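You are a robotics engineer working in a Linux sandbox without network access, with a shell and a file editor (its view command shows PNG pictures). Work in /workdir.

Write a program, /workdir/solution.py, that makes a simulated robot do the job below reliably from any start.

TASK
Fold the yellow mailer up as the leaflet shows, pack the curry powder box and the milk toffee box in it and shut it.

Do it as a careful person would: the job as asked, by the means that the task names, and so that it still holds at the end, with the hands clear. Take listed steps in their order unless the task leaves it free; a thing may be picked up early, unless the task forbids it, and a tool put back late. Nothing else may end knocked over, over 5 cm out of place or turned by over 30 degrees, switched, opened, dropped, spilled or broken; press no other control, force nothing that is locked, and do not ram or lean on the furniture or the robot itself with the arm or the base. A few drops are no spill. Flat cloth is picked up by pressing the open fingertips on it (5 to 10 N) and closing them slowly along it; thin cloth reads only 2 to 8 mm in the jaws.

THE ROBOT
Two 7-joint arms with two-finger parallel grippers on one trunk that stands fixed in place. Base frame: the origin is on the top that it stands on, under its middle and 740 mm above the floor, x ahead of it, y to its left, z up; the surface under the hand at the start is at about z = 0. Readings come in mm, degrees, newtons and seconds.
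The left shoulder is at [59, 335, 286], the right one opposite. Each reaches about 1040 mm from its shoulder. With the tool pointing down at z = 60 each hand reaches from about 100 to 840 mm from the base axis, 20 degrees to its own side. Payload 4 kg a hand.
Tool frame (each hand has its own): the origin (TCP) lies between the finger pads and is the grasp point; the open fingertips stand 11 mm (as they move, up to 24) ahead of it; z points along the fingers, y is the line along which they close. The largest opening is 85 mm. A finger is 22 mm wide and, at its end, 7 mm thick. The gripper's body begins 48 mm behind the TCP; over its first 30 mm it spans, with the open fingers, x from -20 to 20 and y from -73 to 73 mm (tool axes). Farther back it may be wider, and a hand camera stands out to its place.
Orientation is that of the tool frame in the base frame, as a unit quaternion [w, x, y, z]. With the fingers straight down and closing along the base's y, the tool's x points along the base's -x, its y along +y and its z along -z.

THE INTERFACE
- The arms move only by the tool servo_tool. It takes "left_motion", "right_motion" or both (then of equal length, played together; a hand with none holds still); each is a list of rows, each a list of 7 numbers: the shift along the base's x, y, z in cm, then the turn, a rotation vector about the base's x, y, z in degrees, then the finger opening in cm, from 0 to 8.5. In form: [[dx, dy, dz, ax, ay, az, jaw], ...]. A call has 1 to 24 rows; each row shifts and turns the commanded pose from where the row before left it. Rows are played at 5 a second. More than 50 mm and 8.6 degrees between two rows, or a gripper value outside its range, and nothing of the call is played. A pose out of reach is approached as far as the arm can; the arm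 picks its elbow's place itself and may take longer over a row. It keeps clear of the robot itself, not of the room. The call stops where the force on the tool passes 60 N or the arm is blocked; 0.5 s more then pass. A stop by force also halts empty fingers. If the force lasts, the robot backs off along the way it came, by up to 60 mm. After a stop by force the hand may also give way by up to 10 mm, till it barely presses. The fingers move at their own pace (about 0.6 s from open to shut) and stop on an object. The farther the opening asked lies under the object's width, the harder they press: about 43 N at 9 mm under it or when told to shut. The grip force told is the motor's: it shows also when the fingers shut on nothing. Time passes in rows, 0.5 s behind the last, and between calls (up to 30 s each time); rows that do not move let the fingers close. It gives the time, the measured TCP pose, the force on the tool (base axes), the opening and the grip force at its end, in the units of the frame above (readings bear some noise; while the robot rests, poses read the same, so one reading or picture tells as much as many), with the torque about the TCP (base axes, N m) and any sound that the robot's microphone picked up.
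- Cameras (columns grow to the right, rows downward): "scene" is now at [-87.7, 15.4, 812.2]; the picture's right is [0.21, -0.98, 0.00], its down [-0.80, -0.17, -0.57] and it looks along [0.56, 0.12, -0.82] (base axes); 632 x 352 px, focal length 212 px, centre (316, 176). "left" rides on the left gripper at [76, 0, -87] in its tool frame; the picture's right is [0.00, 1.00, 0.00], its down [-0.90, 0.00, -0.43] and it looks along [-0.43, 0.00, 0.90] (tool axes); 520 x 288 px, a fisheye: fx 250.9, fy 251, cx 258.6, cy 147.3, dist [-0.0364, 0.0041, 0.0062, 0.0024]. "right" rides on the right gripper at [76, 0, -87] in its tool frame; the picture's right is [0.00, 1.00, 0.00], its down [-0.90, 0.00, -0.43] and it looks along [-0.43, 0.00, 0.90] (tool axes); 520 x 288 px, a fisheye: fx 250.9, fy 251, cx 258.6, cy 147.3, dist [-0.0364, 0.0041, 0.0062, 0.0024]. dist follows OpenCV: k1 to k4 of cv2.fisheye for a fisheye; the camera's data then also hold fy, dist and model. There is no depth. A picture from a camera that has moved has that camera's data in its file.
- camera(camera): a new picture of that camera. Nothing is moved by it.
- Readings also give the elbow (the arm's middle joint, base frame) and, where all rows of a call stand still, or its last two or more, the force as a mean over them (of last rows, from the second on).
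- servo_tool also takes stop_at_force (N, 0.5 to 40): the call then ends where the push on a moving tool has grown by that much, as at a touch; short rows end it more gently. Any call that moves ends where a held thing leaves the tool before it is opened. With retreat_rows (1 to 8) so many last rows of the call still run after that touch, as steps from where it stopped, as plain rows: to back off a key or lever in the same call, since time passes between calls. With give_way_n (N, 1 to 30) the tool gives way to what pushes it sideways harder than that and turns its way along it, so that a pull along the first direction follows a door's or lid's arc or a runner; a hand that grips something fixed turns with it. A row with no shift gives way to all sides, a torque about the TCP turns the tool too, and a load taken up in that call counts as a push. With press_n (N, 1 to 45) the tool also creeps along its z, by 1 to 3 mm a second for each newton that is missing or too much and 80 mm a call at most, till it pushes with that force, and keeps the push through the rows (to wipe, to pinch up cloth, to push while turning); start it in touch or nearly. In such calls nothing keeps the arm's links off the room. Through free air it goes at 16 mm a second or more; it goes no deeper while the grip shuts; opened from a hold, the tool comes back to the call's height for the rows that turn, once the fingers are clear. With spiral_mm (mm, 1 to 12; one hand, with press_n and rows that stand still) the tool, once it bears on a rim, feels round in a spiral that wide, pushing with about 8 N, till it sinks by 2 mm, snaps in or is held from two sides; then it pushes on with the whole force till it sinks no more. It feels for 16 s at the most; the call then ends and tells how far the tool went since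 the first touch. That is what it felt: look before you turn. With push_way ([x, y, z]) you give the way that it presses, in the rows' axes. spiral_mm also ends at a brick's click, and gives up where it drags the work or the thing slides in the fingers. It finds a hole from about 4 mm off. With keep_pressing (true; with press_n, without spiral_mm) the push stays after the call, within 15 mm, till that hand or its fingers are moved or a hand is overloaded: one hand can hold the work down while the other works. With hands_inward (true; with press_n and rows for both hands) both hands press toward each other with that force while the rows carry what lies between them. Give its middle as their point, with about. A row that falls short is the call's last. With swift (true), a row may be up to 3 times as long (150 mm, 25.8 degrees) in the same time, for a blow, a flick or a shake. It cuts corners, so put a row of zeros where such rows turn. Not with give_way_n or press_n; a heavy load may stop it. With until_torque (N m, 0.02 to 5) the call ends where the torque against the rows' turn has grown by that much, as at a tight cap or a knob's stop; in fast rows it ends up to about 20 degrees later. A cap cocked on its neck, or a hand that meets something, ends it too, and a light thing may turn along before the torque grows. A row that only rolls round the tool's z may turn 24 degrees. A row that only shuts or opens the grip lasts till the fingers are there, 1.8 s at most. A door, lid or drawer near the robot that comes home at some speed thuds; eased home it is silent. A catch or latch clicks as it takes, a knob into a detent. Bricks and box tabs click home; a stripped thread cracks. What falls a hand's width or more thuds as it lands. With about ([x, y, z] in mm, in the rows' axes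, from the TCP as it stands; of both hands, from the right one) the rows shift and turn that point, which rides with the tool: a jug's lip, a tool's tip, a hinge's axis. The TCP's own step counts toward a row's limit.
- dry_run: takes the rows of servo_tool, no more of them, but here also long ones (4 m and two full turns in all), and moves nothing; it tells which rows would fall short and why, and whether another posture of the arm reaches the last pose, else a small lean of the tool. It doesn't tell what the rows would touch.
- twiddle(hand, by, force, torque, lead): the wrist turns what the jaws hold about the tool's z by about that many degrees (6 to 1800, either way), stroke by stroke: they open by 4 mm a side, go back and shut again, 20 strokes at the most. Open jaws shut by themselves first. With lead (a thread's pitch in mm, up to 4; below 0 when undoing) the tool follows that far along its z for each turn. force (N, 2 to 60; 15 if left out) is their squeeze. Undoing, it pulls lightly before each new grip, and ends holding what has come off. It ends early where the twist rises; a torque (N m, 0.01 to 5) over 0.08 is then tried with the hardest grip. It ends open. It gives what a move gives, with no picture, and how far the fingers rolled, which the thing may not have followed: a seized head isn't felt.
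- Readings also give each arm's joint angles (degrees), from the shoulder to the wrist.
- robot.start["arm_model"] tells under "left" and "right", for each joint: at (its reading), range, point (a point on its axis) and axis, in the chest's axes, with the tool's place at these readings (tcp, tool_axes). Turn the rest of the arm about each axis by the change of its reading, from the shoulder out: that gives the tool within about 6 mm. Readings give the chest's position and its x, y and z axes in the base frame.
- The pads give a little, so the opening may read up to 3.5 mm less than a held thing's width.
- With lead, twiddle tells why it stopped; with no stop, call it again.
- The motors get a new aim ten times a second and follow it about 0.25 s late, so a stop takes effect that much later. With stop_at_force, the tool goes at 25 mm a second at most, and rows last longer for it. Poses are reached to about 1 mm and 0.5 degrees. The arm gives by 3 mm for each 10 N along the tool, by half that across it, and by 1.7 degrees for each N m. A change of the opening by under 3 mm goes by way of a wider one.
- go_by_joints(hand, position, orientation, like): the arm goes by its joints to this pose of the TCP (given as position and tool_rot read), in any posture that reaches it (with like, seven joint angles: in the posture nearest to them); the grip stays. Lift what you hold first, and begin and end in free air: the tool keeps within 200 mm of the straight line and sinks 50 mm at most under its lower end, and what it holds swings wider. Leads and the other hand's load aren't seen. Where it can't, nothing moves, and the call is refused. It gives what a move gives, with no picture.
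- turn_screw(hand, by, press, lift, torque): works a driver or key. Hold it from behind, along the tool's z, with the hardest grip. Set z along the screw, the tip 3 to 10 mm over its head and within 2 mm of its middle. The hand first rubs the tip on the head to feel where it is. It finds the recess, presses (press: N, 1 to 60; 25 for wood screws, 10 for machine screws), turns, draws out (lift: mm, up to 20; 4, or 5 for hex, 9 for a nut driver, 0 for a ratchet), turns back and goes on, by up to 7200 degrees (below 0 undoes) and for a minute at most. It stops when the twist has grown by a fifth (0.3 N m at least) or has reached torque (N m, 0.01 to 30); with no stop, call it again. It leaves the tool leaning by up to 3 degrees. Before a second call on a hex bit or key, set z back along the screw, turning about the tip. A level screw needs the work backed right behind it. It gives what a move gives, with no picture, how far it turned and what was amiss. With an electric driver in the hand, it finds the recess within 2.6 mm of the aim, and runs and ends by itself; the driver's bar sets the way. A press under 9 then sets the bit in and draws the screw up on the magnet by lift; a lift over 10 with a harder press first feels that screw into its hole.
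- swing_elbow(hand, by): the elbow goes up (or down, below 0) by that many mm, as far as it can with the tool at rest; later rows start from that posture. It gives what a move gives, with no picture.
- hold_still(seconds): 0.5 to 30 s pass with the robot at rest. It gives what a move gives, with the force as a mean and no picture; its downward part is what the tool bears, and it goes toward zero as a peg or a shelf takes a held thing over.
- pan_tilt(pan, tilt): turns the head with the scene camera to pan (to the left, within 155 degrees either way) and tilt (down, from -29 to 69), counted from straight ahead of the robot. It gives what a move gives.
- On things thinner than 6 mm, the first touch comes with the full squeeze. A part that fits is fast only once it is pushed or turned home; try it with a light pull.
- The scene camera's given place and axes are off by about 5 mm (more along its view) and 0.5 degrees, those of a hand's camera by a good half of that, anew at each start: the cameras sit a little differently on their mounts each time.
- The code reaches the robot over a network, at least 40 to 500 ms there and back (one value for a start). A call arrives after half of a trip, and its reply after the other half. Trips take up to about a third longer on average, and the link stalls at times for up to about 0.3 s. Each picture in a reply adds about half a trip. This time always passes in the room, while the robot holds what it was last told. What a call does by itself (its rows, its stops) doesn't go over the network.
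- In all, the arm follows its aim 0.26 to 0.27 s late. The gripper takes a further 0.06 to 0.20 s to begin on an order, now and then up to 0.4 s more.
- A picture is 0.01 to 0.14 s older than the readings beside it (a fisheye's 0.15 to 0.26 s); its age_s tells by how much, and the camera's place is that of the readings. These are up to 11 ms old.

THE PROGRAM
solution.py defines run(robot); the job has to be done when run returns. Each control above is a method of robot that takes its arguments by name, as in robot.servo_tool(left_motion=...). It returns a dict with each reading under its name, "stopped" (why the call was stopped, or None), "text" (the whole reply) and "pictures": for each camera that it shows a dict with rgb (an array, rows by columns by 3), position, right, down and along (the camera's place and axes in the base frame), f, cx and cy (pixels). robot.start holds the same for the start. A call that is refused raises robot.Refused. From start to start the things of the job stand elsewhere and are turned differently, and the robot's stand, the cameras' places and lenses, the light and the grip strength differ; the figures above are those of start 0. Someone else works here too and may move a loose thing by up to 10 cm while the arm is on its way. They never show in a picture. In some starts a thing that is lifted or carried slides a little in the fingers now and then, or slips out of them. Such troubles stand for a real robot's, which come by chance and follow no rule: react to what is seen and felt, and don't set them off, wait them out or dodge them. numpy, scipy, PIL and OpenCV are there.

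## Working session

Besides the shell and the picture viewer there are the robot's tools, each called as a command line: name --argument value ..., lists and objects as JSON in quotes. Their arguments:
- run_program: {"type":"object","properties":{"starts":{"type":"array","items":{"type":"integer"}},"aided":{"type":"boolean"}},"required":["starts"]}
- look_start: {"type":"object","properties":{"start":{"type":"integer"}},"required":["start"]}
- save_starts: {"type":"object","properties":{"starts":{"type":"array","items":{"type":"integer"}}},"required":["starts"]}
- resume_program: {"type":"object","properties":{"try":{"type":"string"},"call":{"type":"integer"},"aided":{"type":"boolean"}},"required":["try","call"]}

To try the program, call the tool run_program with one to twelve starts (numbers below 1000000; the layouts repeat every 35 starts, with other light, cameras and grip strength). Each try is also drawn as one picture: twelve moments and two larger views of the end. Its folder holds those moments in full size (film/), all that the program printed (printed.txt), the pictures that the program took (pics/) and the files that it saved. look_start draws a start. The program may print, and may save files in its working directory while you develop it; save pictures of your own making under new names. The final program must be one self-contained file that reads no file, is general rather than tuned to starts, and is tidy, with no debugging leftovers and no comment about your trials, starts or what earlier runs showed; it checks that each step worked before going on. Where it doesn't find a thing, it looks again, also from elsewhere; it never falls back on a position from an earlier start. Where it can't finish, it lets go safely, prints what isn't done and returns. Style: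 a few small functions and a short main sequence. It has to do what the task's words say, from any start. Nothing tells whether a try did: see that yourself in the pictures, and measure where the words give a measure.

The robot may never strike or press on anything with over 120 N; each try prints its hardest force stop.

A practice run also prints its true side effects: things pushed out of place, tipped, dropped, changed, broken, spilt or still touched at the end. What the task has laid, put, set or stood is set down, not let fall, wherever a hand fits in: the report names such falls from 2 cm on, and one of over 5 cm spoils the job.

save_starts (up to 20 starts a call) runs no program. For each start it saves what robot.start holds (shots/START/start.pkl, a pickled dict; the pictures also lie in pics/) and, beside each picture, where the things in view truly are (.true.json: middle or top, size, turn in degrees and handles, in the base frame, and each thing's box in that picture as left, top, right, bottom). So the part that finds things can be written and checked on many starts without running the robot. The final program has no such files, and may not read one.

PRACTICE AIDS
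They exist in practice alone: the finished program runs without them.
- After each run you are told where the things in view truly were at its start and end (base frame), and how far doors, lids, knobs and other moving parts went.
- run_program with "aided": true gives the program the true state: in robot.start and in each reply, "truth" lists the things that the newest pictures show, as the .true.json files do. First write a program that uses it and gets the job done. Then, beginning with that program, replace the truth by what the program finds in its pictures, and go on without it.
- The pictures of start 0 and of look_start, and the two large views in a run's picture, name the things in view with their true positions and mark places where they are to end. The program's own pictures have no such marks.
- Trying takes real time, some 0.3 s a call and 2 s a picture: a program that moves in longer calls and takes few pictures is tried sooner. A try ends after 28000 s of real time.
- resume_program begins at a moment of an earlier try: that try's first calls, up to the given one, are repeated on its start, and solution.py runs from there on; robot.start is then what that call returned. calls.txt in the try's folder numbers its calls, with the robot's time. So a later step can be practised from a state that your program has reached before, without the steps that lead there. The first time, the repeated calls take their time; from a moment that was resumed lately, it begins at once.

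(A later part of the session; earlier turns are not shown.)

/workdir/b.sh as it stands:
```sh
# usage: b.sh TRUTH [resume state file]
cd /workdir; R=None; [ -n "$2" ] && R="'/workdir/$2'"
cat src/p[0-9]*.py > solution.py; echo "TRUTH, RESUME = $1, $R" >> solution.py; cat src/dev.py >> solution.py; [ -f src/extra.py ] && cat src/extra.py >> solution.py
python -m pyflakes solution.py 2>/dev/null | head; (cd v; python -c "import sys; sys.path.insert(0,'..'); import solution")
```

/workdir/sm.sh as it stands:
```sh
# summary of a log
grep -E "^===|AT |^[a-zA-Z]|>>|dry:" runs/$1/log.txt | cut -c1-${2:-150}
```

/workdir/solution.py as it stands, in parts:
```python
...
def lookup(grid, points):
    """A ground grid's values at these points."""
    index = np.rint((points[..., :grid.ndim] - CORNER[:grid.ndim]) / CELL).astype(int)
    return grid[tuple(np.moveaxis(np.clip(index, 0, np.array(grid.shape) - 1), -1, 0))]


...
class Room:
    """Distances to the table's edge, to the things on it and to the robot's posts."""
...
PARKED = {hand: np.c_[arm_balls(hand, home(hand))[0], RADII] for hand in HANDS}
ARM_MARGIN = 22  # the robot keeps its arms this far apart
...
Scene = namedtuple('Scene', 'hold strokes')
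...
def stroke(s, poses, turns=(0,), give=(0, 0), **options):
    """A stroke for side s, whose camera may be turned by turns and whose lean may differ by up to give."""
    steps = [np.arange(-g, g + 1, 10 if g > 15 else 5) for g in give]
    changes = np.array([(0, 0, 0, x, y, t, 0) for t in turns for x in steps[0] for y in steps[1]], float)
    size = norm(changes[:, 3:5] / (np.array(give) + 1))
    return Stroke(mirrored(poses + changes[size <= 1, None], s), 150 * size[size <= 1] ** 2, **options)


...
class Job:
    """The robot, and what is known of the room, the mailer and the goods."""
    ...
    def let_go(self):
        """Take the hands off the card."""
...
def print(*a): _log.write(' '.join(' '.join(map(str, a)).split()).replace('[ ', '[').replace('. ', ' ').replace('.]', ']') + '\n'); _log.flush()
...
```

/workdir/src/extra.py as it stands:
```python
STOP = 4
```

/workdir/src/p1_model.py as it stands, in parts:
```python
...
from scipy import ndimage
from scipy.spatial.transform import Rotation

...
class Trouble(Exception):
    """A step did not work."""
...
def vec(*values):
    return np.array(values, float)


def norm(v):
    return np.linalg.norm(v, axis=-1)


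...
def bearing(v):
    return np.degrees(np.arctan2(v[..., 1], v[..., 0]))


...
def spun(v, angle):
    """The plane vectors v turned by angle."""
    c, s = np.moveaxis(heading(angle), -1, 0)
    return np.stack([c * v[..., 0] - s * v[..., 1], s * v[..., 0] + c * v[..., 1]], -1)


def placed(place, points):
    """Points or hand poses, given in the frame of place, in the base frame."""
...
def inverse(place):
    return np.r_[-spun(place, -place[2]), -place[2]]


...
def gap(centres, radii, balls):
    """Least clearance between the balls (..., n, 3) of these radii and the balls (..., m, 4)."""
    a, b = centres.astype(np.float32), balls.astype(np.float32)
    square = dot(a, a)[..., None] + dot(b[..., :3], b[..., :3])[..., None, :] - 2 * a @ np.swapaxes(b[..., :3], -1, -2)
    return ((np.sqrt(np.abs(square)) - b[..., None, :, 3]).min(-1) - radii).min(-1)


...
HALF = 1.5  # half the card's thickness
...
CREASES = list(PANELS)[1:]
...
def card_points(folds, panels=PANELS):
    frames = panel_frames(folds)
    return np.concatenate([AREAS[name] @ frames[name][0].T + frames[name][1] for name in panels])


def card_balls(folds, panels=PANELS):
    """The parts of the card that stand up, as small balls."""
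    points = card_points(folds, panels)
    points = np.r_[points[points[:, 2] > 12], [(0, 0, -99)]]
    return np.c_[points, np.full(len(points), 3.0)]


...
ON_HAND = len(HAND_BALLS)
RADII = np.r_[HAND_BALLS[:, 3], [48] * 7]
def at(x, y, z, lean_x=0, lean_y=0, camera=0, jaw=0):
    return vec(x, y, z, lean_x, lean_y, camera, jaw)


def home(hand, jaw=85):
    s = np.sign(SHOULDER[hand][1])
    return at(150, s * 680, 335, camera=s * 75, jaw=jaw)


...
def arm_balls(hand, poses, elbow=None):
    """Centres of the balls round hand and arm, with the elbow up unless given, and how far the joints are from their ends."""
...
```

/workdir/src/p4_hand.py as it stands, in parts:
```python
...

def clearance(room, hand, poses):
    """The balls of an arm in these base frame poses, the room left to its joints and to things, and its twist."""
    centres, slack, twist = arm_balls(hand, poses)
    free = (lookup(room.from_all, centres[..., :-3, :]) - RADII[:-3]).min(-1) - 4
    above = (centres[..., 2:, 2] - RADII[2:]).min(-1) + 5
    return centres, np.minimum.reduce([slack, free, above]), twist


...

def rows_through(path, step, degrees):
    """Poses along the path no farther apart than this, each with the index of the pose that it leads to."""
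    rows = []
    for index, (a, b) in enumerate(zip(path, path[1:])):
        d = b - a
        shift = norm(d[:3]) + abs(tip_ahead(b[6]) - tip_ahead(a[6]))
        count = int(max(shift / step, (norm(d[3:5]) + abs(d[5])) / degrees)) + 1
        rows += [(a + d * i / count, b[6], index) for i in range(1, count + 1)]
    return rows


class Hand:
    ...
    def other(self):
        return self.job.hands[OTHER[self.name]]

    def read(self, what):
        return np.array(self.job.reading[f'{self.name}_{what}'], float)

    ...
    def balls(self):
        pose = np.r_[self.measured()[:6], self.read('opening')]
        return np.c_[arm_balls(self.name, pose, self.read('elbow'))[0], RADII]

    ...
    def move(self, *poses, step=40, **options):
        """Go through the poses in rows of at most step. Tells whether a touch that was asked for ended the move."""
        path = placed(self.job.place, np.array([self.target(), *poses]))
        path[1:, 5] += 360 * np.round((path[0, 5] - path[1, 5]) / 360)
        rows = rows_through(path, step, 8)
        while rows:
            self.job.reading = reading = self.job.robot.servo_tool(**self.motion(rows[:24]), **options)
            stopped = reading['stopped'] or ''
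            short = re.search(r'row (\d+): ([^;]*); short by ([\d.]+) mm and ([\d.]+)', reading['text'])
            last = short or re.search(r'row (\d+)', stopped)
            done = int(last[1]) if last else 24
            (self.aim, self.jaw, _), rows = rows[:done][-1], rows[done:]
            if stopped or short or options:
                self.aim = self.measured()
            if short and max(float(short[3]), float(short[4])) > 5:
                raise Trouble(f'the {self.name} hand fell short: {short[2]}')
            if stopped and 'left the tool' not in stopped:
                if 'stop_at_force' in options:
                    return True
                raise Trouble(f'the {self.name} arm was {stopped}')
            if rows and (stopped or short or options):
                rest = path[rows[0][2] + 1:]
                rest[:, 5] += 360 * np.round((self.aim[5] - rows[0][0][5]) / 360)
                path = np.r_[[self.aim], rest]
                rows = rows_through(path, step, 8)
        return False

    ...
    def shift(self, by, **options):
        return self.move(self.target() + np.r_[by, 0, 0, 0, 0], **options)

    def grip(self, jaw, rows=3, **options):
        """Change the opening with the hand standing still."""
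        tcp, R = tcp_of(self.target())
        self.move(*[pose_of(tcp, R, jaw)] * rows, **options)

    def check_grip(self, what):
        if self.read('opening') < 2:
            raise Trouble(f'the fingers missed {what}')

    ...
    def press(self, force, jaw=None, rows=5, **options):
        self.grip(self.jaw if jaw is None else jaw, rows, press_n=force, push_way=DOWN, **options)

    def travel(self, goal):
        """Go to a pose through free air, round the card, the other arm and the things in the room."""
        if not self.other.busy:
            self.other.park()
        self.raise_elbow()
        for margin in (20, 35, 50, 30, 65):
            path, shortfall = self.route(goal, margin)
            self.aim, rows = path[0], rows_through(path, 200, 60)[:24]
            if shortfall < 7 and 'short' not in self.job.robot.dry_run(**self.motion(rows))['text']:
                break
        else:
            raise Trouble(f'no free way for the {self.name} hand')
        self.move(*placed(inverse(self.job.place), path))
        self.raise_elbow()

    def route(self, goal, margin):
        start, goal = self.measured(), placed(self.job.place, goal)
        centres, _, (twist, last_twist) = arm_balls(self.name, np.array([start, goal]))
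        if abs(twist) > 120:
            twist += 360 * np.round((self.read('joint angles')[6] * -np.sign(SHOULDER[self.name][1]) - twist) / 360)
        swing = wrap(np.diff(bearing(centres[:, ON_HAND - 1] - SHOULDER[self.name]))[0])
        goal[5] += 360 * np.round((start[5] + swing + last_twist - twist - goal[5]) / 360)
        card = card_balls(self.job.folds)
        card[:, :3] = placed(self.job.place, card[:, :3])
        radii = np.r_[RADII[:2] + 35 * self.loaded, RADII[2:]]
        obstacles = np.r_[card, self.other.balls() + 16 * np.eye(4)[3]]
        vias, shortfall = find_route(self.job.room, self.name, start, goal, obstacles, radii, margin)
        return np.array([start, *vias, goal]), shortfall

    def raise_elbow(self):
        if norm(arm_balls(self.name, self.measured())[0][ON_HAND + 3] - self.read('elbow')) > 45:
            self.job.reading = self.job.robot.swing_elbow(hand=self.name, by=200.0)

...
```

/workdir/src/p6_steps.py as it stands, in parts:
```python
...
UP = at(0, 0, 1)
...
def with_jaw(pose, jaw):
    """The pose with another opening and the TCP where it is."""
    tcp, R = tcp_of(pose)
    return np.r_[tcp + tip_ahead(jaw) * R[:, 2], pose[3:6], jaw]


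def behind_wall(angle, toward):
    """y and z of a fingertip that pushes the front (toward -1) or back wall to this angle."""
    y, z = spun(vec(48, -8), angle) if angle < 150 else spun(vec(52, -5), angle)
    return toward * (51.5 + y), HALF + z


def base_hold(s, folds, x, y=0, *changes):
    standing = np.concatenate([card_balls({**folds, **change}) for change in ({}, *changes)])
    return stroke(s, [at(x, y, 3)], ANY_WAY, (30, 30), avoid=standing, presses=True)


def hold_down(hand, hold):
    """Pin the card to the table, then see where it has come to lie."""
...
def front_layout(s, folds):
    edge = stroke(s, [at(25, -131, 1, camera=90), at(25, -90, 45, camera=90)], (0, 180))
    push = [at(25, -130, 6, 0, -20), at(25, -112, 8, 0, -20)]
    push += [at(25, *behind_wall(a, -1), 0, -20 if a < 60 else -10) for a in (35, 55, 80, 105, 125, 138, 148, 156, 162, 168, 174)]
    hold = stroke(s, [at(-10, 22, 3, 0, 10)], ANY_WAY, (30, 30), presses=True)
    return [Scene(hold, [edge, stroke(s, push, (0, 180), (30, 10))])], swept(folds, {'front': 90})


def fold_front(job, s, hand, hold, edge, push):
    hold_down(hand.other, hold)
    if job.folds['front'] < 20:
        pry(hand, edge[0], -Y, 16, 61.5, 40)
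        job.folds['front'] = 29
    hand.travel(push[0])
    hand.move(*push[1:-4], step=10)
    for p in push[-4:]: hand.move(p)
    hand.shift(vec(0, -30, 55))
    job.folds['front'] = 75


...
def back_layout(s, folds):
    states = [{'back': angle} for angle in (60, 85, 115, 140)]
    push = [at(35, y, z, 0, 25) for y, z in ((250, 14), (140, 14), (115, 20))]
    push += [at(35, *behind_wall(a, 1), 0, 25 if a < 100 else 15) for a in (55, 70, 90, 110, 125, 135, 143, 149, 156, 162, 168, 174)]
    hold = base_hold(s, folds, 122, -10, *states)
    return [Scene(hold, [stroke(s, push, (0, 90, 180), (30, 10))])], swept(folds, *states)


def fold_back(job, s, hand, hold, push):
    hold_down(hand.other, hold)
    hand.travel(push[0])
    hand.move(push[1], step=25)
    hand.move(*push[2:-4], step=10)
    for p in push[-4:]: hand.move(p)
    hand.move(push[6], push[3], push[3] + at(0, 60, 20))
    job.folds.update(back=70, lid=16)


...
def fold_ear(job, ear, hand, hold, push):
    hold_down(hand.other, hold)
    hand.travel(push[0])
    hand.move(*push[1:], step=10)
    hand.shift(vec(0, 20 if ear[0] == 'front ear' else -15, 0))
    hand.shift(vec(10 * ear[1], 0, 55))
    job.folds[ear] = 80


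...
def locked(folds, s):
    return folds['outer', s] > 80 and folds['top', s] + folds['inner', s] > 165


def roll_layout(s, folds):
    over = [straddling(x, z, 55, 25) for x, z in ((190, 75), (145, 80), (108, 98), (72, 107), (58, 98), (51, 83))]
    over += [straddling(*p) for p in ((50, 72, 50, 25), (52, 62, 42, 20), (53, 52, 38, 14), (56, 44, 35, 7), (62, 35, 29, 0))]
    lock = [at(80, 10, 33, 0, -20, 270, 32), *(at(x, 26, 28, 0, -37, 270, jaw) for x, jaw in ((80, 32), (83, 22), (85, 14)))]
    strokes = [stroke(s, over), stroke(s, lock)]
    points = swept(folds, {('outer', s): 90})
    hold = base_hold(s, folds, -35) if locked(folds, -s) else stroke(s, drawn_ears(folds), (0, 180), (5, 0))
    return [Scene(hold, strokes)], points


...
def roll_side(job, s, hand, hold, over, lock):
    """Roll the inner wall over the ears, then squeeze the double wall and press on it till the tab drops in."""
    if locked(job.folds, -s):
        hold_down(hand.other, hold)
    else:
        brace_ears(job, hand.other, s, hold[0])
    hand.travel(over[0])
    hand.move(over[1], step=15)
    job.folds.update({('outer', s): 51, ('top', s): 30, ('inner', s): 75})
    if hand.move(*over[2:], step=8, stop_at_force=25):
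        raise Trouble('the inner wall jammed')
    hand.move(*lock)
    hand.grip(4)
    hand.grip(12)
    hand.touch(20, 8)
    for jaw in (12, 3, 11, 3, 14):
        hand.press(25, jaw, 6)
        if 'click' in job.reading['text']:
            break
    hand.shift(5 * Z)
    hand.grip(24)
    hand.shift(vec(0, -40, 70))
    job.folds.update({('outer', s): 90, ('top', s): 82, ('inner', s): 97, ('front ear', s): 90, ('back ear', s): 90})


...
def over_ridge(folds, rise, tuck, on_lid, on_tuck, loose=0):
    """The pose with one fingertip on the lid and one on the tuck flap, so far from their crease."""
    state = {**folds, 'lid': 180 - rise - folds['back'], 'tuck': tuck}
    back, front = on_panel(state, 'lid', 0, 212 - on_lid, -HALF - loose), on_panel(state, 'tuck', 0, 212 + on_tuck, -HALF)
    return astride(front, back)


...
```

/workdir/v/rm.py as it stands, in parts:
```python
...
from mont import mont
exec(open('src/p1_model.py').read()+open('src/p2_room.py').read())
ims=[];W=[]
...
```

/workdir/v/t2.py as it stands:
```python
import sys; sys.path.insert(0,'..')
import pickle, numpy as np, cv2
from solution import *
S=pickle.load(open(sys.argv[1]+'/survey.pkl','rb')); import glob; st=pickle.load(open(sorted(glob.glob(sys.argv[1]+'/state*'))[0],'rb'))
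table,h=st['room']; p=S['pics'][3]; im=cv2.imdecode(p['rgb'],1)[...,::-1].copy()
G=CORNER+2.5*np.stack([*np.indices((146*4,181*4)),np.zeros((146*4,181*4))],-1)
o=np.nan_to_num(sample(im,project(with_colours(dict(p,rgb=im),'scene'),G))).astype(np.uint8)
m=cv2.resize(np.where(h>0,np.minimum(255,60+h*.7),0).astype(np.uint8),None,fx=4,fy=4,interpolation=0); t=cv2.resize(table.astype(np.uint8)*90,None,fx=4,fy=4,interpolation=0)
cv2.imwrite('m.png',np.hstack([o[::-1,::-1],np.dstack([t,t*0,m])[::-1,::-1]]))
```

```bash
cd /workdir && python - <<'E'
p='src/p1_model.py'; s=open(p).read()
s=s.replace("from scipy.spatial.transform","from scipy.spatial import cKDTree\nfrom scipy.spatial.transform")
open(p,'w').write(s)
p='src/p4_hand.py'; s=open(p).read()
a=s.index('def clearance'); b=s.index('def rows_through')
s=s[:a]+'''def clearance(room, hand, poses, berth=4):
    """The balls of an arm in these base frame poses, the room left to its joints and to things, and its twist."""
    centres, slack, twist = arm_balls(hand, poses)
    free = (lookup(room.from_all, centres[..., :-3, :]) - RADII[:-3]).min(-1) - berth
    above = (centres[..., 2:, 2] - RADII[2:]).min(-1) + 5
    return centres, np.minimum.reduce([slack, free, above]), twist


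def find_route(start, goal, slacks, margin):
    """Two poses to pass on the way from start to goal, and by how much that way is too tight."""
    def judge(vias):
        ends = np.broadcast_to([start, goal], (len(vias), 2, 7))
        knots = np.concatenate([ends[:, :1], vias, ends[:, 1:]], 1)
        legs = np.diff(knots, axis=1)
        poses = knots[:, :3, None] + legs[:, :, None] * np.sin(np.linspace(0, np.pi / 2, 16))[:, None] ** 2
        poses[:, 1, :, 6] = max(start[6], goal[6])
        poses = poses.reshape(len(vias), -1, 7)
        slack = slacks(poses)
        wanted = [slack[:, :1, i, None] + norm(poses[..., :3] - poses[0, i, :3]) / 4 for i in (0, -1)]
        wanted = np.minimum(margin, np.minimum(*wanted))
        length = np.maximum(norm(legs[..., :3]), 5 * norm(legs[..., 3:6])).sum(-1) + norm(legs[..., :3]).sum(-1) / 4
        return (np.maximum(0, wanted - slack) ** 2).sum((0, 2)), length, (np.minimum(wanted, 0) - slack).max((0, 2))

    random = np.random.default_rng(margin)
    vias = np.array([[start + t * (goal - start), goal + t * (start - goal)] for t in (0, 0.15, 0.33) for _ in range(6)])
    vias[..., 2] = np.maximum(vias[..., 2], np.tile([0, 110, 170, 240, 310, 380], 3)[:, None])
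    vias[:, 0, 6], vias[:, 1, 6] = start[6], goal[6]
    for spread in (1, 1, 0.7, 0.5, 0.3, 1, 0.6, 0.3, 0.2, 0):
        tight, length, shortfall = judge(vias)
        order = np.argsort(tight + length)
        best = vias[order[0]], shortfall[order[0]]
        if tight[order[0]] < 150:
            break
        noise = random.normal(size=(90, 2, 7)) * vec(90, 90, 70, 10, 10, 25, 0) * spread
        vias = np.r_[vias[order[:6]], np.tile(vias[order[:6]], (15, 1, 1)) + noise]
    return best


'''+s[b:]
a=s.index("        card = card_balls(self.job.folds)"); b=s.index("    def raise_elbow")
s=s[:a]+'''        card, other = cKDTree(placed(self.job.place, card_points(self.job.folds))), self.other.balls()
        radii = np.r_[RADII[:2] + 35 * self.loaded, RADII[2:]]

        def slacks(poses):
            centres, slack, _ = clearance(self.job.room, self.name, poses, 25 + 25 * self.loaded)
            from_card = card.query(centres[..., :ON_HAND, :], distance_upper_bound=130)[0] - radii[:ON_HAND]
            return np.array([slack, poses[..., 2] - 20, np.minimum(99, from_card.min(-1)),
                             gap(centres[..., :-1, :], radii[:-1], other) - ARM_MARGIN])

        vias, shortfall = find_route(start, goal, slacks, margin)
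        return np.array([start, *vias, goal]), shortfall

'''+s[b:]
s=s.replace("if shortfall < 7 and","if shortfall < 12 and")
open(p,'w').write(s)

p='src/p6_steps.py'; s=open(p).read()
s=s.replace("spun(vec(52, -5), angle)","spun(vec(54, -5), angle)")
s=s.replace("148, 156, 162, 168, 174)","148, 156, 164, 173)").replace("143, 149, 156, 162, 168, 174)","143, 149, 156, 163)")
s=s.replace("    hand.move(*push[1:-4], step=10)\n    for p in push[-4:]: hand.move(p)\n","    hand.move(*push[1:], step=10)\n")
s=s.replace("    hand.move(*push[2:-4], step=10)\n    for p in push[-4:]: hand.move(p)\n","    hand.move(*push[2:], step=10)\n")
s=s.replace("    job.folds['front'] = 75\n","    job.folds.update({'front': 86, ('front ear', 1): -35, ('front ear', -1): -35})\n")
s=s.replace("job.folds.update(back=70, lid=16)","job.folds.update(back=77, lid=16)")
s=s.replace("(60, 85, 115, 140)]","(60, 85, 115, 135, 150)]").replace("base_hold(s, folds, 122, -10, *states)","base_hold(s, folds, 122, -25, *states)")
s=s.replace("def base_hold(s, folds, x, y=0, *changes):","def base_hold(s, folds, x, y=-8, *changes):")
a=s.index("    hold = base_hold(s, folds, -35) if locked"); b=s.index("    hand.travel(over[0])")
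s=s[:a]+'''    if locked(folds, -s):
        return [Scene(base_hold(s, folds, -35), strokes)], points
    return [Scene(ear_grip(s, folds, 'back'), strokes), Scene(ear_grip(s, folds, 'front'), [])], points


def ear_grip(s, folds, wall):
    """The stroke that takes the far ear of the front or back wall by its end, and turns the wall upright with it."""
    toward = 1 if wall == 'back' else -1
    poses = []
    for angle in np.linspace(folds[wall], 90, 4):
        y, z = spun(vec(2, 40), angle)
        poses.append(at(-85, toward * (51.5 + y), HALF + z, 0, toward * (90 - angle) - 3, 270))
    astride = with_jaw(poses[0], 36) + at(-6, 0, 0)
    return stroke(s, [astride + 65 * UP, astride, *poses])


def stand_wall(hand, grip):
    hand.travel(grip[0])
    hand.move(grip[1], with_jaw(grip[2], 15) + (grip[1] - grip[2]) * at(0.3, 0, 0), *[grip[2]] * 4, step=15)
    hand.check_grip('the ear')
    hand.move(*grip[3:], step=4)


def brace(job, hand, back_grip, front_grip):
    """Get both walls upright, or their ears would stand too high, and hold the box down by the back wall's far ear."""
    if job.folds['front'] < 83:
        stand_wall(hand, front_grip)
        job.folds['front'] = 86
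        job.let_go()
    stand_wall(hand, back_grip)
    hand.press(18, keep_pressing=True)
    hand.busy = True
    job.folds['back'] = 88
    job.look(hand.other)
    if min(job.folds['front'], job.folds['back']) < 78:
        raise Trouble('the walls did not come upright')


def roll_side(job, s, hand, hold, over, lock, front_grip=None):
    """Roll the inner wall over the ears, then squeeze the double wall and press on it till the tab drops in."""
    if front_grip is None:
        hold_down(hand.other, hold)
    else:
        brace(job, hand.other, hold, front_grip)
'''+s[b:]
s=s.replace("    return astride(front, back)","    return at(*(back + front) / 2, 0, -bearing((back - front)[1:]), 0, norm(back - front))")
open(p,'w').write(s)
E
rm -f src/extra.py; ./b.sh True; cd v; python - <<'E'
import sys; sys.path.insert(0,'..')
import pickle,time
from solution import *
import builtins; print=builtins.print
f=dict.fromkeys(CREASES,0.); f.update(front=75,back=61); print(ear_grip(1,f,'back').ways[0], ear_grip(1,f,'front').ways[0])
S=pickle.load(open('../runs/069_start12/state186.pkl','rb'))
class R: start=pickle.load(open('../shots/12/start.pkl','rb'))
job=Job(R); job.room=Room(*S['room']); job.place=S['place']; job.folds=S['folds']
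h=job.hands['right']; h.measured=lambda: vec(305,260,68,-13,-28,111,0); h.other.balls=lambda: PARKED['left']
t=time.time(); print(h.route(placed(inverse(job.place),home('right')),20),time.time()-t)
E
```

```text
[[-91.  18.  89.   0.  26. 270.  36.]
 [-91.  18.  24.   0.  26. 270.  36.]
 [-85.  17.  23.   0.  26. 270.   0.]
 [-85.  14.  17.   0.  16. 270.   0.]
 [-85.  12.  10.   0.   7. 270.   0.]
 [-85.  12.   4.   0.  -3. 270.   0.]] [[-91. -14.  80.   0. -18. 270.  36.]
 [-91. -14.  15.   0. -18. 270.  36.]
 [-85. -13.  14.   0. -18. 270.   0.]
 [-85. -12.  10.   0. -13. 270.   0.]
 [-85. -12.   7.   0.  -8. 270.   0.]
 [-85. -12.   4.   0.  -3. 270.   0.]]
(array([[ 305.,  260.,   68.,  -13.,  -28.,  111.,    0.],
       [ 282.,  119.,  380.,  -11.,  -24.,   83.,    0.],
       [ 173., -539.,  380.,   -2.,   -4.,  -47.,   85.],
       [ 150., -680.,  335.,    0.,    0.,  -75.,   85.]]), np.float64(-33.37672639606035)) 0.028402090072631836
```

run_program --starts '[12,0,24]' --aided true

```text
start 12: the program ran to its end; ended at 968 s after 503 calls; force stops 0; side effects: parcel flap is still touched; picture: runs/070_start12/film.png
truly, at the start (base frame, mm): yellow mailer middle [466.0, 427.0, 2.0], turned -174.0 degrees; curry powder box middle [843.0, 416.0, 9.0], turned 21.0 degrees; yellow mailer inside top [466.0, 423.0, 3.0], turned -174.0 degrees; milk toffee box middle [213.0, 219.0, 9.0], turned -95.0 degrees; leaflet middle [530.0, 46.0, 133.0], turned 180.0 degrees; yellow mailer front wall middle [457.0, 509.0, 2.0], turned to 0.0 degrees (shut 90.0, open 0.0); yellow mailer right front ear middle [350.0, 496.0, 2.0], turned to -0.0 degrees (shut 90.0, open 0.0); yellow mailer right outer wall middle [348.0, 414.0,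 2.0], turned to -0.0 degrees (shut 90.0, open 0.0); yellow mailer right wall top middle [314.0, 411.0, 2.0], turned to -0.0 degrees (shut 90.0, open 0.0); yellow mailer back wall middle [475.0, 346.0, 2.0], turned to -0.0 degrees (shut 90.0, open 0.0); yellow mailer right back ear middle [368.0, 336.0, 2.0], turned to 0.0 degrees (shut 90.0, open 0.0); yellow mailer right inner wall middle [281.0, 407.0, 2.0], turned to -0.0 degrees (shut 90.0, open 0.0); yellow mailer left front ear middle [564.0, 519.0, 2.0], turned to -0.0 degrees (shut 90.0, open 0.0); yellow mailer left outer wall middle [584.0, 440.0, 2.0], turned to -0.0 degrees (shut 90.0, open 0.0); yellow mailer left back ear middle [581.0, 359.0, 2.0], turned to 0.0 degrees (shut 90.0, open 0.0); yellow mailer left wall top middle [618.0, 444.0, 2.0], turned to -0.0 degrees (shut 90.0, open 0.0)
truly, at the end (base frame, mm): yellow mailer middle [346.0, 352.0, 48.0], turned 95.0 degrees; curry powder box middle [843.0, 416.0, 9.0], turned 21.0 degrees; yellow mailer inside top [343.0, 351.0, 45.0], turned 95.0 degrees; milk toffee box middle [109.0, 120.0, 9.0], turned -95.0 degrees; yellow mailer front wall middle [345.0, 351.0, 111.0], turned to 81.0 degrees (shut 90.0, open 0.0); yellow mailer right front ear middle [325.0, 437.0, 92.0], turned to 83.6 degrees (shut 90.0, open 0.0); yellow mailer left front ear middle [341.0, 261.0, 93.0], turned to 76.6 degrees (shut 90.0, open 0.0); yellow mailer right outer wall middle [320.0, 463.0, 56.0], turned to 35.5 degrees (shut 90.0, open 0.0); yellow mailer left outer wall middle [356.0, 233.0, 48.0], turned to 0.8 degrees (shut 90.0, open 0.0); yellow mailer right wall top middle [300.0, 489.0, 64.0], turned to 0.9 degrees (shut 90.0, open 0.0); yellow mailer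 right back ear middle [286.0, 434.0, 24.0], turned to 83.1 degrees (shut 90.0, open 0.0); yellow mailer left back ear middle [302.0, 260.0, 24.0], turned to 83.0 degrees (shut 90.0, open 0.0); yellow mailer left wall top middle [359.0, 199.0, 48.0], turned to 0.1 degrees (shut 90.0, open 0.0); yellow mailer back wall middle [293.0, 347.0, 2.0], turned to 63.1 degrees (shut 90.0, open 0.0); yellow mailer right inner wall middle [275.0, 506.0, 76.0], turned to 20.1 degrees (shut 90.0, open 0.0); yellow mailer left inner wall middle [361.0, 166.0, 49.0], turned to 0.1 degrees (shut 90.0, open 0.0)
truly, parts that move: yellow mailer front wall turns from 90 (shut) to 0 (open) degrees: 0 at the start, 0 to 153.4 on the way, 81 at the end; yellow mailer right front ear turns from 90 (shut) to 0 (open) degrees: -0 at the start, -47 to 163.3 on the way, 83.6 at the end; yellow mailer right outer wall turns from 90 (shut) to 0 (open) degrees: -0 at the start, -0.1 to 74.6 on the way, 35.5 at the end; yellow mailer right wall top turns from 90 (shut) to 0 (open) degrees: -0 at the start, -0 to 14.8 on the way, 0.9 at the end; yellow mailer back wall turns from 90 (shut) to 0 (open) degrees: -0 at the start, -0 to 143.9 on the way, 63.1 at the end; yellow mailer right back ear turns from 90 (shut) to 0 (open) degrees: 0 at the start, -11.8 to 162.6 on the way, 83.1 at the end; yellow mailer right inner wall turns from 90 (shut) to 0 (open) degrees: -0 at the start, -0 to 45 on the way, 20.1 at the end; yellow mailer left front ear turns from 90 (shut) to 0 (open) degrees: -0 at the start, -47 to 151.7 on the way, 76.6 at the end

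start 0: the program ran to its end; ended at 1164 s after 636 calls; force stops 0; side effects: parcel flap is still touched; picture: runs/070_start0/film.png
truly, at the start (base frame, mm): yellow mailer middle [608.0, 417.0, 2.0], turned 174.0 degrees; curry powder box middle [795.0, 200.0, 9.0], turned -25.0 degrees; yellow mailer inside top [607.0, 413.0, 3.0], turned 174.0 degrees; milk toffee box middle [302.0, 297.0, 9.0], turned -159.0 degrees; stove tank middle [530.0, -425.0, 101.0], turned 0.0 degrees; heat shield middle [325.0, -340.0, 46.0], turned 0.0 degrees; yellow mailer right inner wall middle [423.0, 438.0, 2.0], turned to 0.0 degrees (shut 90.0, open 0.0); yellow mailer right wall top middle [456.0, 434.0, 2.0], turned to 0.0 degrees (shut 90.0, open 0.0); yellow mailer right front ear middle [510.0, 509.0, 2.0], turned to -0.0 degrees (shut 90.0, open 0.0); leaflet middle [530.0, -162.0, 133.0], turned 0.0 degrees; yellow mailer right outer wall middle [489.0, 430.0, 2.0], turned to -0.0 degrees (shut 90.0, open 0.0); yellow mailer right back ear middle [492.0, 349.0, 2.0], turned to -0.0 degrees (shut 90.0, open 0.0); yellow mailer front wall middle [617.0, 499.0, 2.0], turned to 0.0 degrees (shut 90.0, open 0.0); pan support middle [798.0, -403.0, 11.0], turned 10.0 degrees; wide pierced sleeve middle [195.0, -455.0, 38.0], turned 0.0 degrees
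truly, at the end (base frame, mm): yellow mailer middle [359.0, 338.0, 40.0], turned 102.0 degrees; curry powder box middle [231.0, -60.0, 9.0], turned -17.0 degrees; yellow mailer inside top [355.0, 337.0, 38.0], turned 102.0 degrees; milk toffee box middle [111.0, 120.0, 9.0], turned -159.0 degrees; yellow mailer front wall middle [375.0, 342.0, 103.0], turned to 77.5 degrees (shut 90.0, open 0.0); yellow mailer right front ear middle [340.0, 425.0, 89.0], turned to 78.9 degrees (shut 90.0, open 0.0); yellow mailer left front ear middle [376.0, 252.0, 89.0], turned to 81.4 degrees (shut 90.0, open 0.0); yellow mailer right outer wall middle [324.0, 448.0, 50.0], turned to 31.2 degrees (shut 90.0, open 0.0); yellow mailer left outer wall middle [383.0, 222.0, 41.0], turned to 0.9 degrees (shut 90.0, open 0.0); yellow mailer right wall top middle [306.0, 474.0, 62.0], turned to 3.3 degrees (shut 90.0, open 0.0); yellow mailer right inner wall middle [283.0, 490.0, 79.0], turned to 18.4 degrees (shut 90.0, open 0.0); yellow mailer right back ear middle [280.0, 411.0, 25.0], turned to 84.4 degrees (shut 90.0, open 0.0); yellow mailer back wall middle [296.0, 325.0, 3.0], turned to 50.4 degrees (shut 90.0, open 0.0); yellow mailer left wall top middle [389.0, 188.0, 41.0], turned to -0.0 degrees (shut 90.0, open 0.0); yellow mailer left inner wall middle [396.0, 156.0, 42.0], turned to -0.0 degrees (shut 90.0, open 0.0); yellow mailer lid middle [220.0, 309.0, 22.0], turned to 19.1 degrees (shut 90.0, open 0.0)
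truly, parts that move: yellow mailer right inner wall turns from 90 (shut) to 0 (open) degrees: 0 at the start, 0 to 40.4 on the way, 18.4 at the end; yellow mailer right wall top turns from 90 (shut) to 0 (open) degrees: 0 at the start, 0 to 15.3 on the way, 3.3 at the end; yellow mailer right front ear turns from 90 (shut) to 0 (open) degrees: -0 at the start, -35.5 to 155.8 on the way, 78.9 at the end; yellow mailer right outer wall turns from 90 (shut) to 0 (open) degrees: -0 at the start, -0.1 to 74.8 on the way, 31.2 at the end; yellow mailer right back ear turns from 90 (shut) to 0 (open) degrees: -0 at the start, -11.8 to 166.3 on the way, 84.4 at the end; yellow mailer front wall turns from 90 (shut) to 0 (open) degrees: 0 at the start, 0 to 150.3 on the way, 77.5 at the end; yellow mailer left lid wing turns from 90 (shut) to 0 (open) degrees: -0 at the start, -0 to 0.4 on the way, 0.3 at the end; yellow mailer left back ear turns from 90 (shut) to 0 (open) degrees: 0 at the start, -11.1 to 161 on the way, 81.8 at the end

start 24: the program ran to its end; ended at 1563 s after 700 calls; force stops 0; side effects: none; picture: runs/070_start24/film.png
truly, at the start (base frame, mm): yellow mailer middle [183.0, 21.0, 2.0], turned 95.0 degrees; curry powder box middle [-1.0, -167.0, 9.0], turned 172.0 degrees; yellow mailer inside top [179.0, 20.0, 3.0], turned 95.0 degrees; milk toffee box middle [161.0, 282.0, 9.0], turned -178.0 degrees; yellow mailer left front ear middle [274.0, -79.0, 2.0], turned to -0.0 degrees (shut 90.0, open 0.0); yellow mailer front wall middle [265.0, 28.0, 2.0], turned to 0.0 degrees (shut 90.0, open 0.0); yellow mailer left outer wall middle [194.0, -98.0, 2.0], turned to -0.0 degrees (shut 90.0, open 0.0); yellow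 mailer left wall top middle [198.0, -132.0, 2.0], turned to -0.0 degrees (shut 90.0, open 0.0); yellow mailer right front ear middle [253.0, 135.0, 2.0], turned to -0.0 degrees (shut 90.0, open 0.0); yellow mailer left inner wall middle [201.0, -164.0, 2.0], turned to -0.0 degrees (shut 90.0, open 0.0); yellow mailer right outer wall middle [172.0, 139.0, 2.0], turned to -0.0 degrees (shut 90.0, open 0.0); yellow mailer left back ear middle [113.0, -94.0, 2.0], turned to 0.0 degrees (shut 90.0, open 0.0); yellow mailer right inner wall middle [166.0, 206.0, 2.0], turned to -0.0 degrees (shut 90.0, open 0.0); yellow mailer back wall middle [101.0, 13.0, 2.0], turned to -0.0 degrees (shut 90.0, open 0.0); yellow mailer right wall top middle [169.0, 173.0, 2.0], turned to -0.0 degrees (shut 90.0, open 0.0)
truly, at the end (base frame, mm): yellow mailer middle [246.0, 153.0, 44.0], turned 169.0 degrees; curry powder box middle [-187.0, 448.0, 9.0], turned -157.0 degrees; yellow mailer inside top [246.0, 150.0, 41.0], turned 169.0 degrees; milk toffee box middle [230.0, -120.0, 9.0], turned 168.0 degrees; yellow mailer front wall middle [248.0, 162.0, 107.0], turned to 80.3 degrees (shut 90.0, open 0.0); yellow mailer left front ear middle [330.0, 130.0, 90.0], turned to 85.2 degrees (shut 90.0, open 0.0); yellow mailer right front ear middle [159.0, 164.0, 91.0], turned to 82.6 degrees (shut 90.0, open 0.0); yellow mailer left outer wall middle [356.0, 118.0, 53.0], turned to 32.0 degrees (shut 90.0, open 0.0); yellow mailer right outer wall middle [130.0, 176.0, 44.0], turned to -0.1 degrees (shut 90.0, open 0.0); yellow mailer left wall top middle [381.0, 98.0, 63.0], turned to 0.8 degrees (shut 90.0, open 0.0); yellow mailer left inner wall middle [398.0, 74.0, 78.0],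 turned to 19.4 degrees (shut 90.0, open 0.0); yellow mailer left back ear middle [320.0, 78.0, 24.0], turned to 83.7 degrees (shut 90.0, open 0.0); yellow mailer right back ear middle [150.0, 112.0, 25.0], turned to 87.8 degrees (shut 90.0, open 0.0); yellow mailer right wall top middle [96.0, 183.0, 44.0], turned to 0.7 degrees (shut 90.0, open 0.0); yellow mailer back wall middle [234.0, 93.0, 2.0], turned to 54.2 degrees (shut 90.0, open 0.0); yellow mailer right inner wall middle [64.0, 189.0, 44.0], turned to -0.0 degrees (shut 90.0, open 0.0)
truly, parts that move: yellow mailer left front ear turns from 90 (shut) to 0 (open) degrees: -0 at the start, -43.3 to 159.9 on the way, 85.2 at the end; yellow mailer front wall turns from 90 (shut) to 0 (open) degrees: 0 at the start, 0 to 152.3 on the way, 80.3 at the end; yellow mailer left outer wall turns from 90 (shut) to 0 (open) degrees: -0 at the start, -0 to 69.7 on the way, 32 at the end; yellow mailer left wall top turns from 90 (shut) to 0 (open) degrees: -0 at the start, -0 to 14.6 on the way, 0.8 at the end; yellow mailer right front ear turns from 90 (shut) to 0 (open) degrees: -0 at the start, -43.3 to 161.2 on the way, 82.6 at the end; yellow mailer left inner wall turns from 90 (shut) to 0 (open) degrees: -0 at the start, -0 to 41.4 on the way, 19.4 at the end; yellow mailer right outer wall turns from 90 (shut) to 0 (open) degrees: -0 at the start, -0.1 to 8.9 on the way, -0.1 at the end; yellow mailer left back ear turns from 90 (shut) to 0 (open) degrees: 0 at the start, -11.1 to 162.1 on the way, 83.7 at the end
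```

```bash
cd /workdir; for s in 12 0 24; do ./sm.sh 070_start$s 130 | grep -v "^===" ; echo; done
```

```text
14 AT [466 427 -174] -1 left [20 30 0] [0 0 90] [-20 -20 180] t=15 cpu=14
100 AT [366 390 -69] 1 left [10 -10 225] [0 0 90] [0 25 180] t=201 cpu=9
182 AT [349 434 -54] 1 left [30 0 0] [0 25 90] t=337 cpu=15
228 AT [366 376 -82] ('front ear', 1) right [-20 0 180] [0 -25 270] t=432 cpu=13
276 AT [346 377 -172] ('front ear', -1) left [20 20 -90] [0 -25 -90] t=541 cpu=9
320 AT [383 341 -142] ('back ear', -1) left [20 0 -45] [-30 0 -145] t=625 cpu=8
364 AT [303 381 113] ('back ear', 1) left [-20 -10 225] [30 0 325] t=722 cpu=8
396 AT [304 383 113] 1 left [-10 0 270] [0 0 0] [25 0 270] t=781 cpu=0
459 AT [306 343 98] 1 left [0 29 270] [25 -6 270] [0 -20 270] [0 -13 270] t=887 cpu=4
locking a side: the walls did not come upright
locking a side: the fingers missed the front wall
END cpu 95

102 AT [516 456 177] -1 left [20 30 0] [0 0 -90] [-20 -20 180] t=192 cpu=21
172 AT [355 418 -63] 1 left [10 -10 225] [0 0 90] [0 25 180] t=311 cpu=5
258 AT [334 464 -62] 1 left [30 0 0] [0 25 90] t=445 cpu=11
335 AT [407 306 -179] ('front ear', -1) left [20 0 0] [0 -25 -90] t=599 cpu=13
386 AT [408 287 166] ('front ear', 1) left [-10 10 180] [5 -25 270] t=695 cpu=7
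434 AT [388 348 -134] ('back ear', -1) left [20 0 -45] [-30 0 -145] t=785 cpu=7
480 AT [412 393 121] ('back ear', 1) left [-20 10 180] [30 0 325] t=880 cpu=6
517 AT [413 396 121] 1 left [-10 20 180] [0 0 0] [25 0 270] t=955 cpu=0
585 AT [293 319 106] 1 left [0 30 270] [25 -6 270] [0 -20 270] [0 -16 270] t=1072 cpu=3
locking a side: the walls did not come upright
locking a side: the fingers missed the front wall
END cpu 89

>> heard: thud
folding the front wall: the milk toffee box slipped out of the fingers
80 AT [259 -13 91] -1 left [10 20 0] [0 0 -90] [-20 -20 180] t=230 cpu=31
152 AT [219 -114 -15] 1 left [10 -10 315] [0 0 90] [0 25 0] t=380 cpu=5
254 AT [200 -114 -44] 1 left [30 0 0] [0 25 90] t=578 cpu=7
329 AT [232 -40 50] ('front ear', 1) right [-20 0 180] [0 -25 270] t=758 cpu=12
365 AT [232 -40 50] ('front ear', -1) right [20 0 0] [5 -25 -90] t=830 cpu=0
424 AT [232 121 4] ('back ear', 1) left [-20 0 180] [30 0 325] t=971 cpu=10
dry: left hand would fall short: row 5 (row 5: the arm would meet the robot's body; short by 45.0 mm and 3.0 degree
dry: left hand would fall short: row 6 (row 6: the arm would meet the robot's body; short by 40.0 mm and 3.0 degree
dry: left hand would fall short: row 6 (row 6: the arm would meet the robot's body; short by 25.0 mm and 3.0 degree
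509 AT [271 221 94] ('back ear', -1) right [10 -10 -45] [-30 0 -145] t=1173 cpu=9
543 AT [271 221 94] -1 right [10 -10 -45] [0 0 0] [-25 0 -90] t=1244 cpu=0
616 AT [230 120 169] -1 left [0 30 -90] [-25 -6 -90] [0 -20 -90] [0 -14 -90] t=1388 cpu=2
locking a side: the walls did not come upright
667 AT [238 111 169] -1 left [0 28 -90] [-25 -6 -90] [0 -20 -90] [0 -14 -90] t=1496 cpu=4
locking a side: the walls did not come upright
END cpu 123
```

```bash
cd /workdir && cat > lg.sh <<'E'
# lg.sh run from to [width]
awk -v a=$2 -v b=$3 '{n=$1+0; if(n>0) c=n; if(c>=a && c<=b) print}' runs/$1/log.txt | grep -v " pry " | cut -c1-${4:-120}
E
./lg.sh 070_start12 459 490; ./lg.sh 070_start0 585 612; ./lg.sh 070_start24 14 48; grep fold_front runs/070*/log.txt | cut -c1-120
```

```text
459 LOOK [306 343 98] F=80 B=58 L=15 fe+=84 be+=83 o+=42 i+=20 fe-=77 be-=83
459 AT [306 343 98] 1 left [0 29 270] [25 -6 270] [0 -20 270] [0 -13 270] t=887 cpu=4
466 stand_wall R[-86 -12 11] f[-0 0 -0] j2.5 | fe-=88 o+=37 m[1 -3 -1 0]
467 stand_wall R[-84 -11 4] f[0 -1 2] j2.5 | F=89
468 grip R[-85 -11 4] f[2 -0 2] j26.8 | fe-=77 F=80
469 let_go R[-85 -11 8] f[1 0 -1] j26.8 |
470 let_go R[-85 -10 86] f[1 0 1] j26.8 |
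475 stand_wall R[-85 19 24] f[0 1 1] j2.7 | be-=90 L=17 m[0 -42 0 42]
476 stand_wall R[-83 11 25] f[-9 7 29] j2.7 | o-=6 m[1 -54 -1 26]
477 grip R[-81 11 23] f[-3 3 18] j2.7 | m[4 -52 0 30]
481 LOOK [357 355 98] F=79 B=59 L=17 fe+=83 be+=83 o+=42 i+=20 fe-=77 be-=90 o-=7
locking a side: the walls did not come upright
482 grip R[-89 64 10] f[-0 0 0] j26.7 | be-=83 o-=0 m[-3 7 -4 55]
483 let_go R[-89 63 16] f[0 0 -0] j26.7 |
484 let_go R[-88 64 87] f[-1 0 -0] j26.7 |
488 travel R[-824 294 309][-0 -1 -157] | m[-3 7 -3 57]
585 LOOK [293 319 106] F=76 B=57 L=15 fe+=79 be+=85 o+=34 t+=4 i+=19 fe-=81 be-=81
585 AT [293 319 106] 1 left [0 30 270] [25 -6 270] [0 -20 270] [0 -16 270] t=1072 cpu=3
593 stand_wall R[-83 -14 13] f[-0 0 2] j2.7 | fe-=91 m[2 -1 0 0]
594 stand_wall R[-85 -12 4] f[0 1 2] j2.7 | F=90 B=58 fe+=83 m[-0 -1 -1 0]
595 grip R[-84 -12 4] f[0 -0 2] j27.0 | fe-=82 F=76 fe+=79
596 let_go R[-85 -12 9] f[1 0 1] j27.0 |
597 let_go R[-85 -12 85] f[-0 0 -1] j27.0 |
602 stand_wall R[-85 17 27] f[-0 1 0] j2.8 | be-=90 m[0 -57 0 38]
603 stand_wall R[-80 11 20] f[-3 5 21] j2.8 | o-=9 be+=84 m[5 -64 0 40]
604 grip R[-80 11 20] f[-2 5 18] j2.8 |
609 LOOK [353 341 106] F=76 B=58 L=17 fe+=79 be+=84 o+=34 t+=4 i+=19 fe-=81 be-=90 o-=9
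locking a side: the walls did not come upright
610 grip R[-89 75 8] f[1 -1 2] j27.2 | be-=82 o-=1 B=42 L=19 F=89 fe+=82 m[-2 -9 -4 36]
611 let_go R[-89 76 13] f[0 0 -0] j26.9 | B=45 F=85 fe+=79 m[-3 -7 -4 39]
612 let_go R[-89 76 84] f[-0 0 -2] j26.9 | F=78 B=52 o+=31 m[-3 -3 -4 45]
18 travel L[196 -33 247][-6 -7 -179] | m[0 0 0 0]
29 pick_up L[-198 238 15] f[-1 0 0] |
30 grip L[-197 243 7] f[-1 1 1] j53.0 |
31 pick_up L[-198 242 36] f[0 0 -0] j53.0 |
36 touch L[-350 15 15] f[-1 -1 -0] j53.0 |
37 grip L[-350 13 18] f[1 -1 -0] j65.8 |
38 set_down L[-348 12 53] f[1 -0 0] j65.8 |
runs/070_start0/log.txt:141 fold_front L[-25 -15 28] f[6 -16 23] | F=150 fe-=-36 fe+=-36
runs/070_start0/log.txt:142 fold_front L[-26 -29 68] f[0 -0 -0] | F=76 fe-=-24 fe+=-24
runs/070_start12/log.txt:49 fold_front L[-27 -12 28] f[7 -18 24] | F=152 fe-=-40 fe+=-40
runs/070_start12/log.txt:50 fold_front L[-26 -28 68] f[1 -0 0] | F=79 fe-=-34 fe+=-34
runs/070_start24/log.txt:118 fold_front L[-25 -13 27] f[6 -17 27] | F=150 fe-=-35 fe+=-35
runs/070_start24/log.txt:119 fold_front L[-26 -29 68] f[-0 -0 -0] | F=82
```

```bash
cd /workdir && ./lg.sh 070_start24 39 80 | head -30; sed -n '39,62p' runs/070_start24/calls.txt | tr '\n' ';' | sed 's/ s / /g; s/servo_tool/S/g'; cd v; python t2.py ../runs/070_start24
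```

```text
51 pick_up R[262 -2 14] f[-1 -0 -0] |
52 grip R[262 -1 5] f[0 -0 0] j47.8 |
53 pick_up R[262 -1 36] f[0 1 -1] j47.8 |
>> heard: thud
folding the front wall: the milk toffee box slipped out of the fingers
58 let_go R[298 -87 70] f[-0 0 -0] j36.3 |
59 let_go R[297 -87 89] f[-0 0 -1] j36.3 |
69 LOOK [183 21 95]
72 touch L[16 35 3] f[-1 1 1] j70.4 |
73 grip L[16 34 3] f[3 -1 14] j71.7 |
74 slide L[-36 -46 3] f[-1 -1 4] j70.1 | m[-28 -49 -3 0]
75 slide L[-62 -90 2] f[1 4 13] j71.7 | m[-40 -73 -4 0]
76 slide L[-16 -16 17] f[0 0 -1] j69.6 | m[6 3 -4 0]
80 LOOK [259 -13 91]
80 AT [259 -13 91] -1 left [10 20 0] [0 0 -90] [-20 -20 180] t=230 cpu=31
39 110.1 dry_run;40 116.6 S;41 118.9 S;42 122.3 swing_elbow;43 122.8 dry_run;44 129.3 S;45 132.5 S;46 135.2 swing_elbow;47 135.5 camera;48 136.3 dry_run;49 138.2 S;50 139.6 swing_elbow;51 141.6 S;52 144.0 S;53 145.1 S;54 146.6 swing_elbow;55 147.0 dry_run;56 149.7 S;57 151.5 swing_elbow;58 152.6 S;59 153.7 S;60 155.2 swing_elbow;61 155.6 dry_run;62 161.6 S;
```

View /workdir/v/m.png

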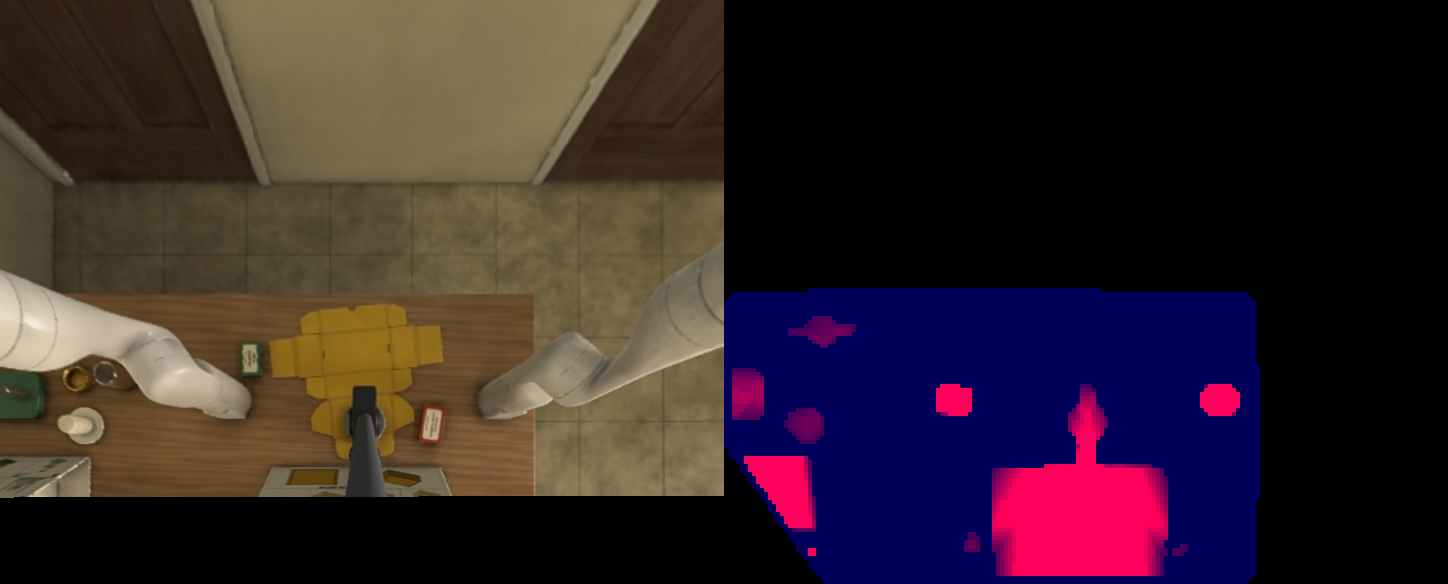

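```bash
cd /workdir && python - <<'E'
p='src/p4_hand.py'; s=open(p).read()
s=s.replace("np.tile([0, 110, 170, 240, 310, 380], 3)","np.tile([45, 110, 170, 240, 310, 380], 3)")
s=s.replace("cKDTree(placed(self.job.place, card_points(self.job.folds)))","cKDTree(placed(self.job.place, card_balls(self.job.folds)[:, :3]))")
s=s.replace("""            return np.array([slack, poses[..., 2] - 20, np.minimum(99, from_card.min(-1)),
""","""            safe = np.minimum(lookup(self.job.room.inside, poses), lookup(self.job.room.from_things, poses)) - 40
            return np.array([slack, poses[..., 2] - 20, np.minimum(99, from_card.min(-1)), np.where(self.loaded, safe / 4, 99),
""")
s=s.replace("25 + 25 * self.loaded)","25)")
open(p,'w').write(s)
p='src/p6_steps.py'; s=open(p).read()
s=s.replace("0, toward * (90 - angle) - 3, 270))","0, -3, 270))")
s=s.replace("""    hand.move(*push[1:], step=10)
    hand.shift(vec(0, -30, 55))""","""    hand.move(*push[1:], *[push[-1]] * 20, step=10)
    hand.shift(vec(0, -30, 55))""")
s=s.replace("hand.move(*push[2:], step=10)\n    hand.move(push[6]","hand.move(*push[2:], *[push[-1]] * 20, step=10)\n    hand.move(push[6]")
s=s.replace("spun(vec(54, -5), angle)","spun(vec(52, -5), angle)").replace("148, 156, 164, 173)","148, 156, 164, 175)").replace("149, 156, 163)","149, 156, 166)")
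open(p,'w').write(s)
E
./b.sh True
```

```text
(no output)
```

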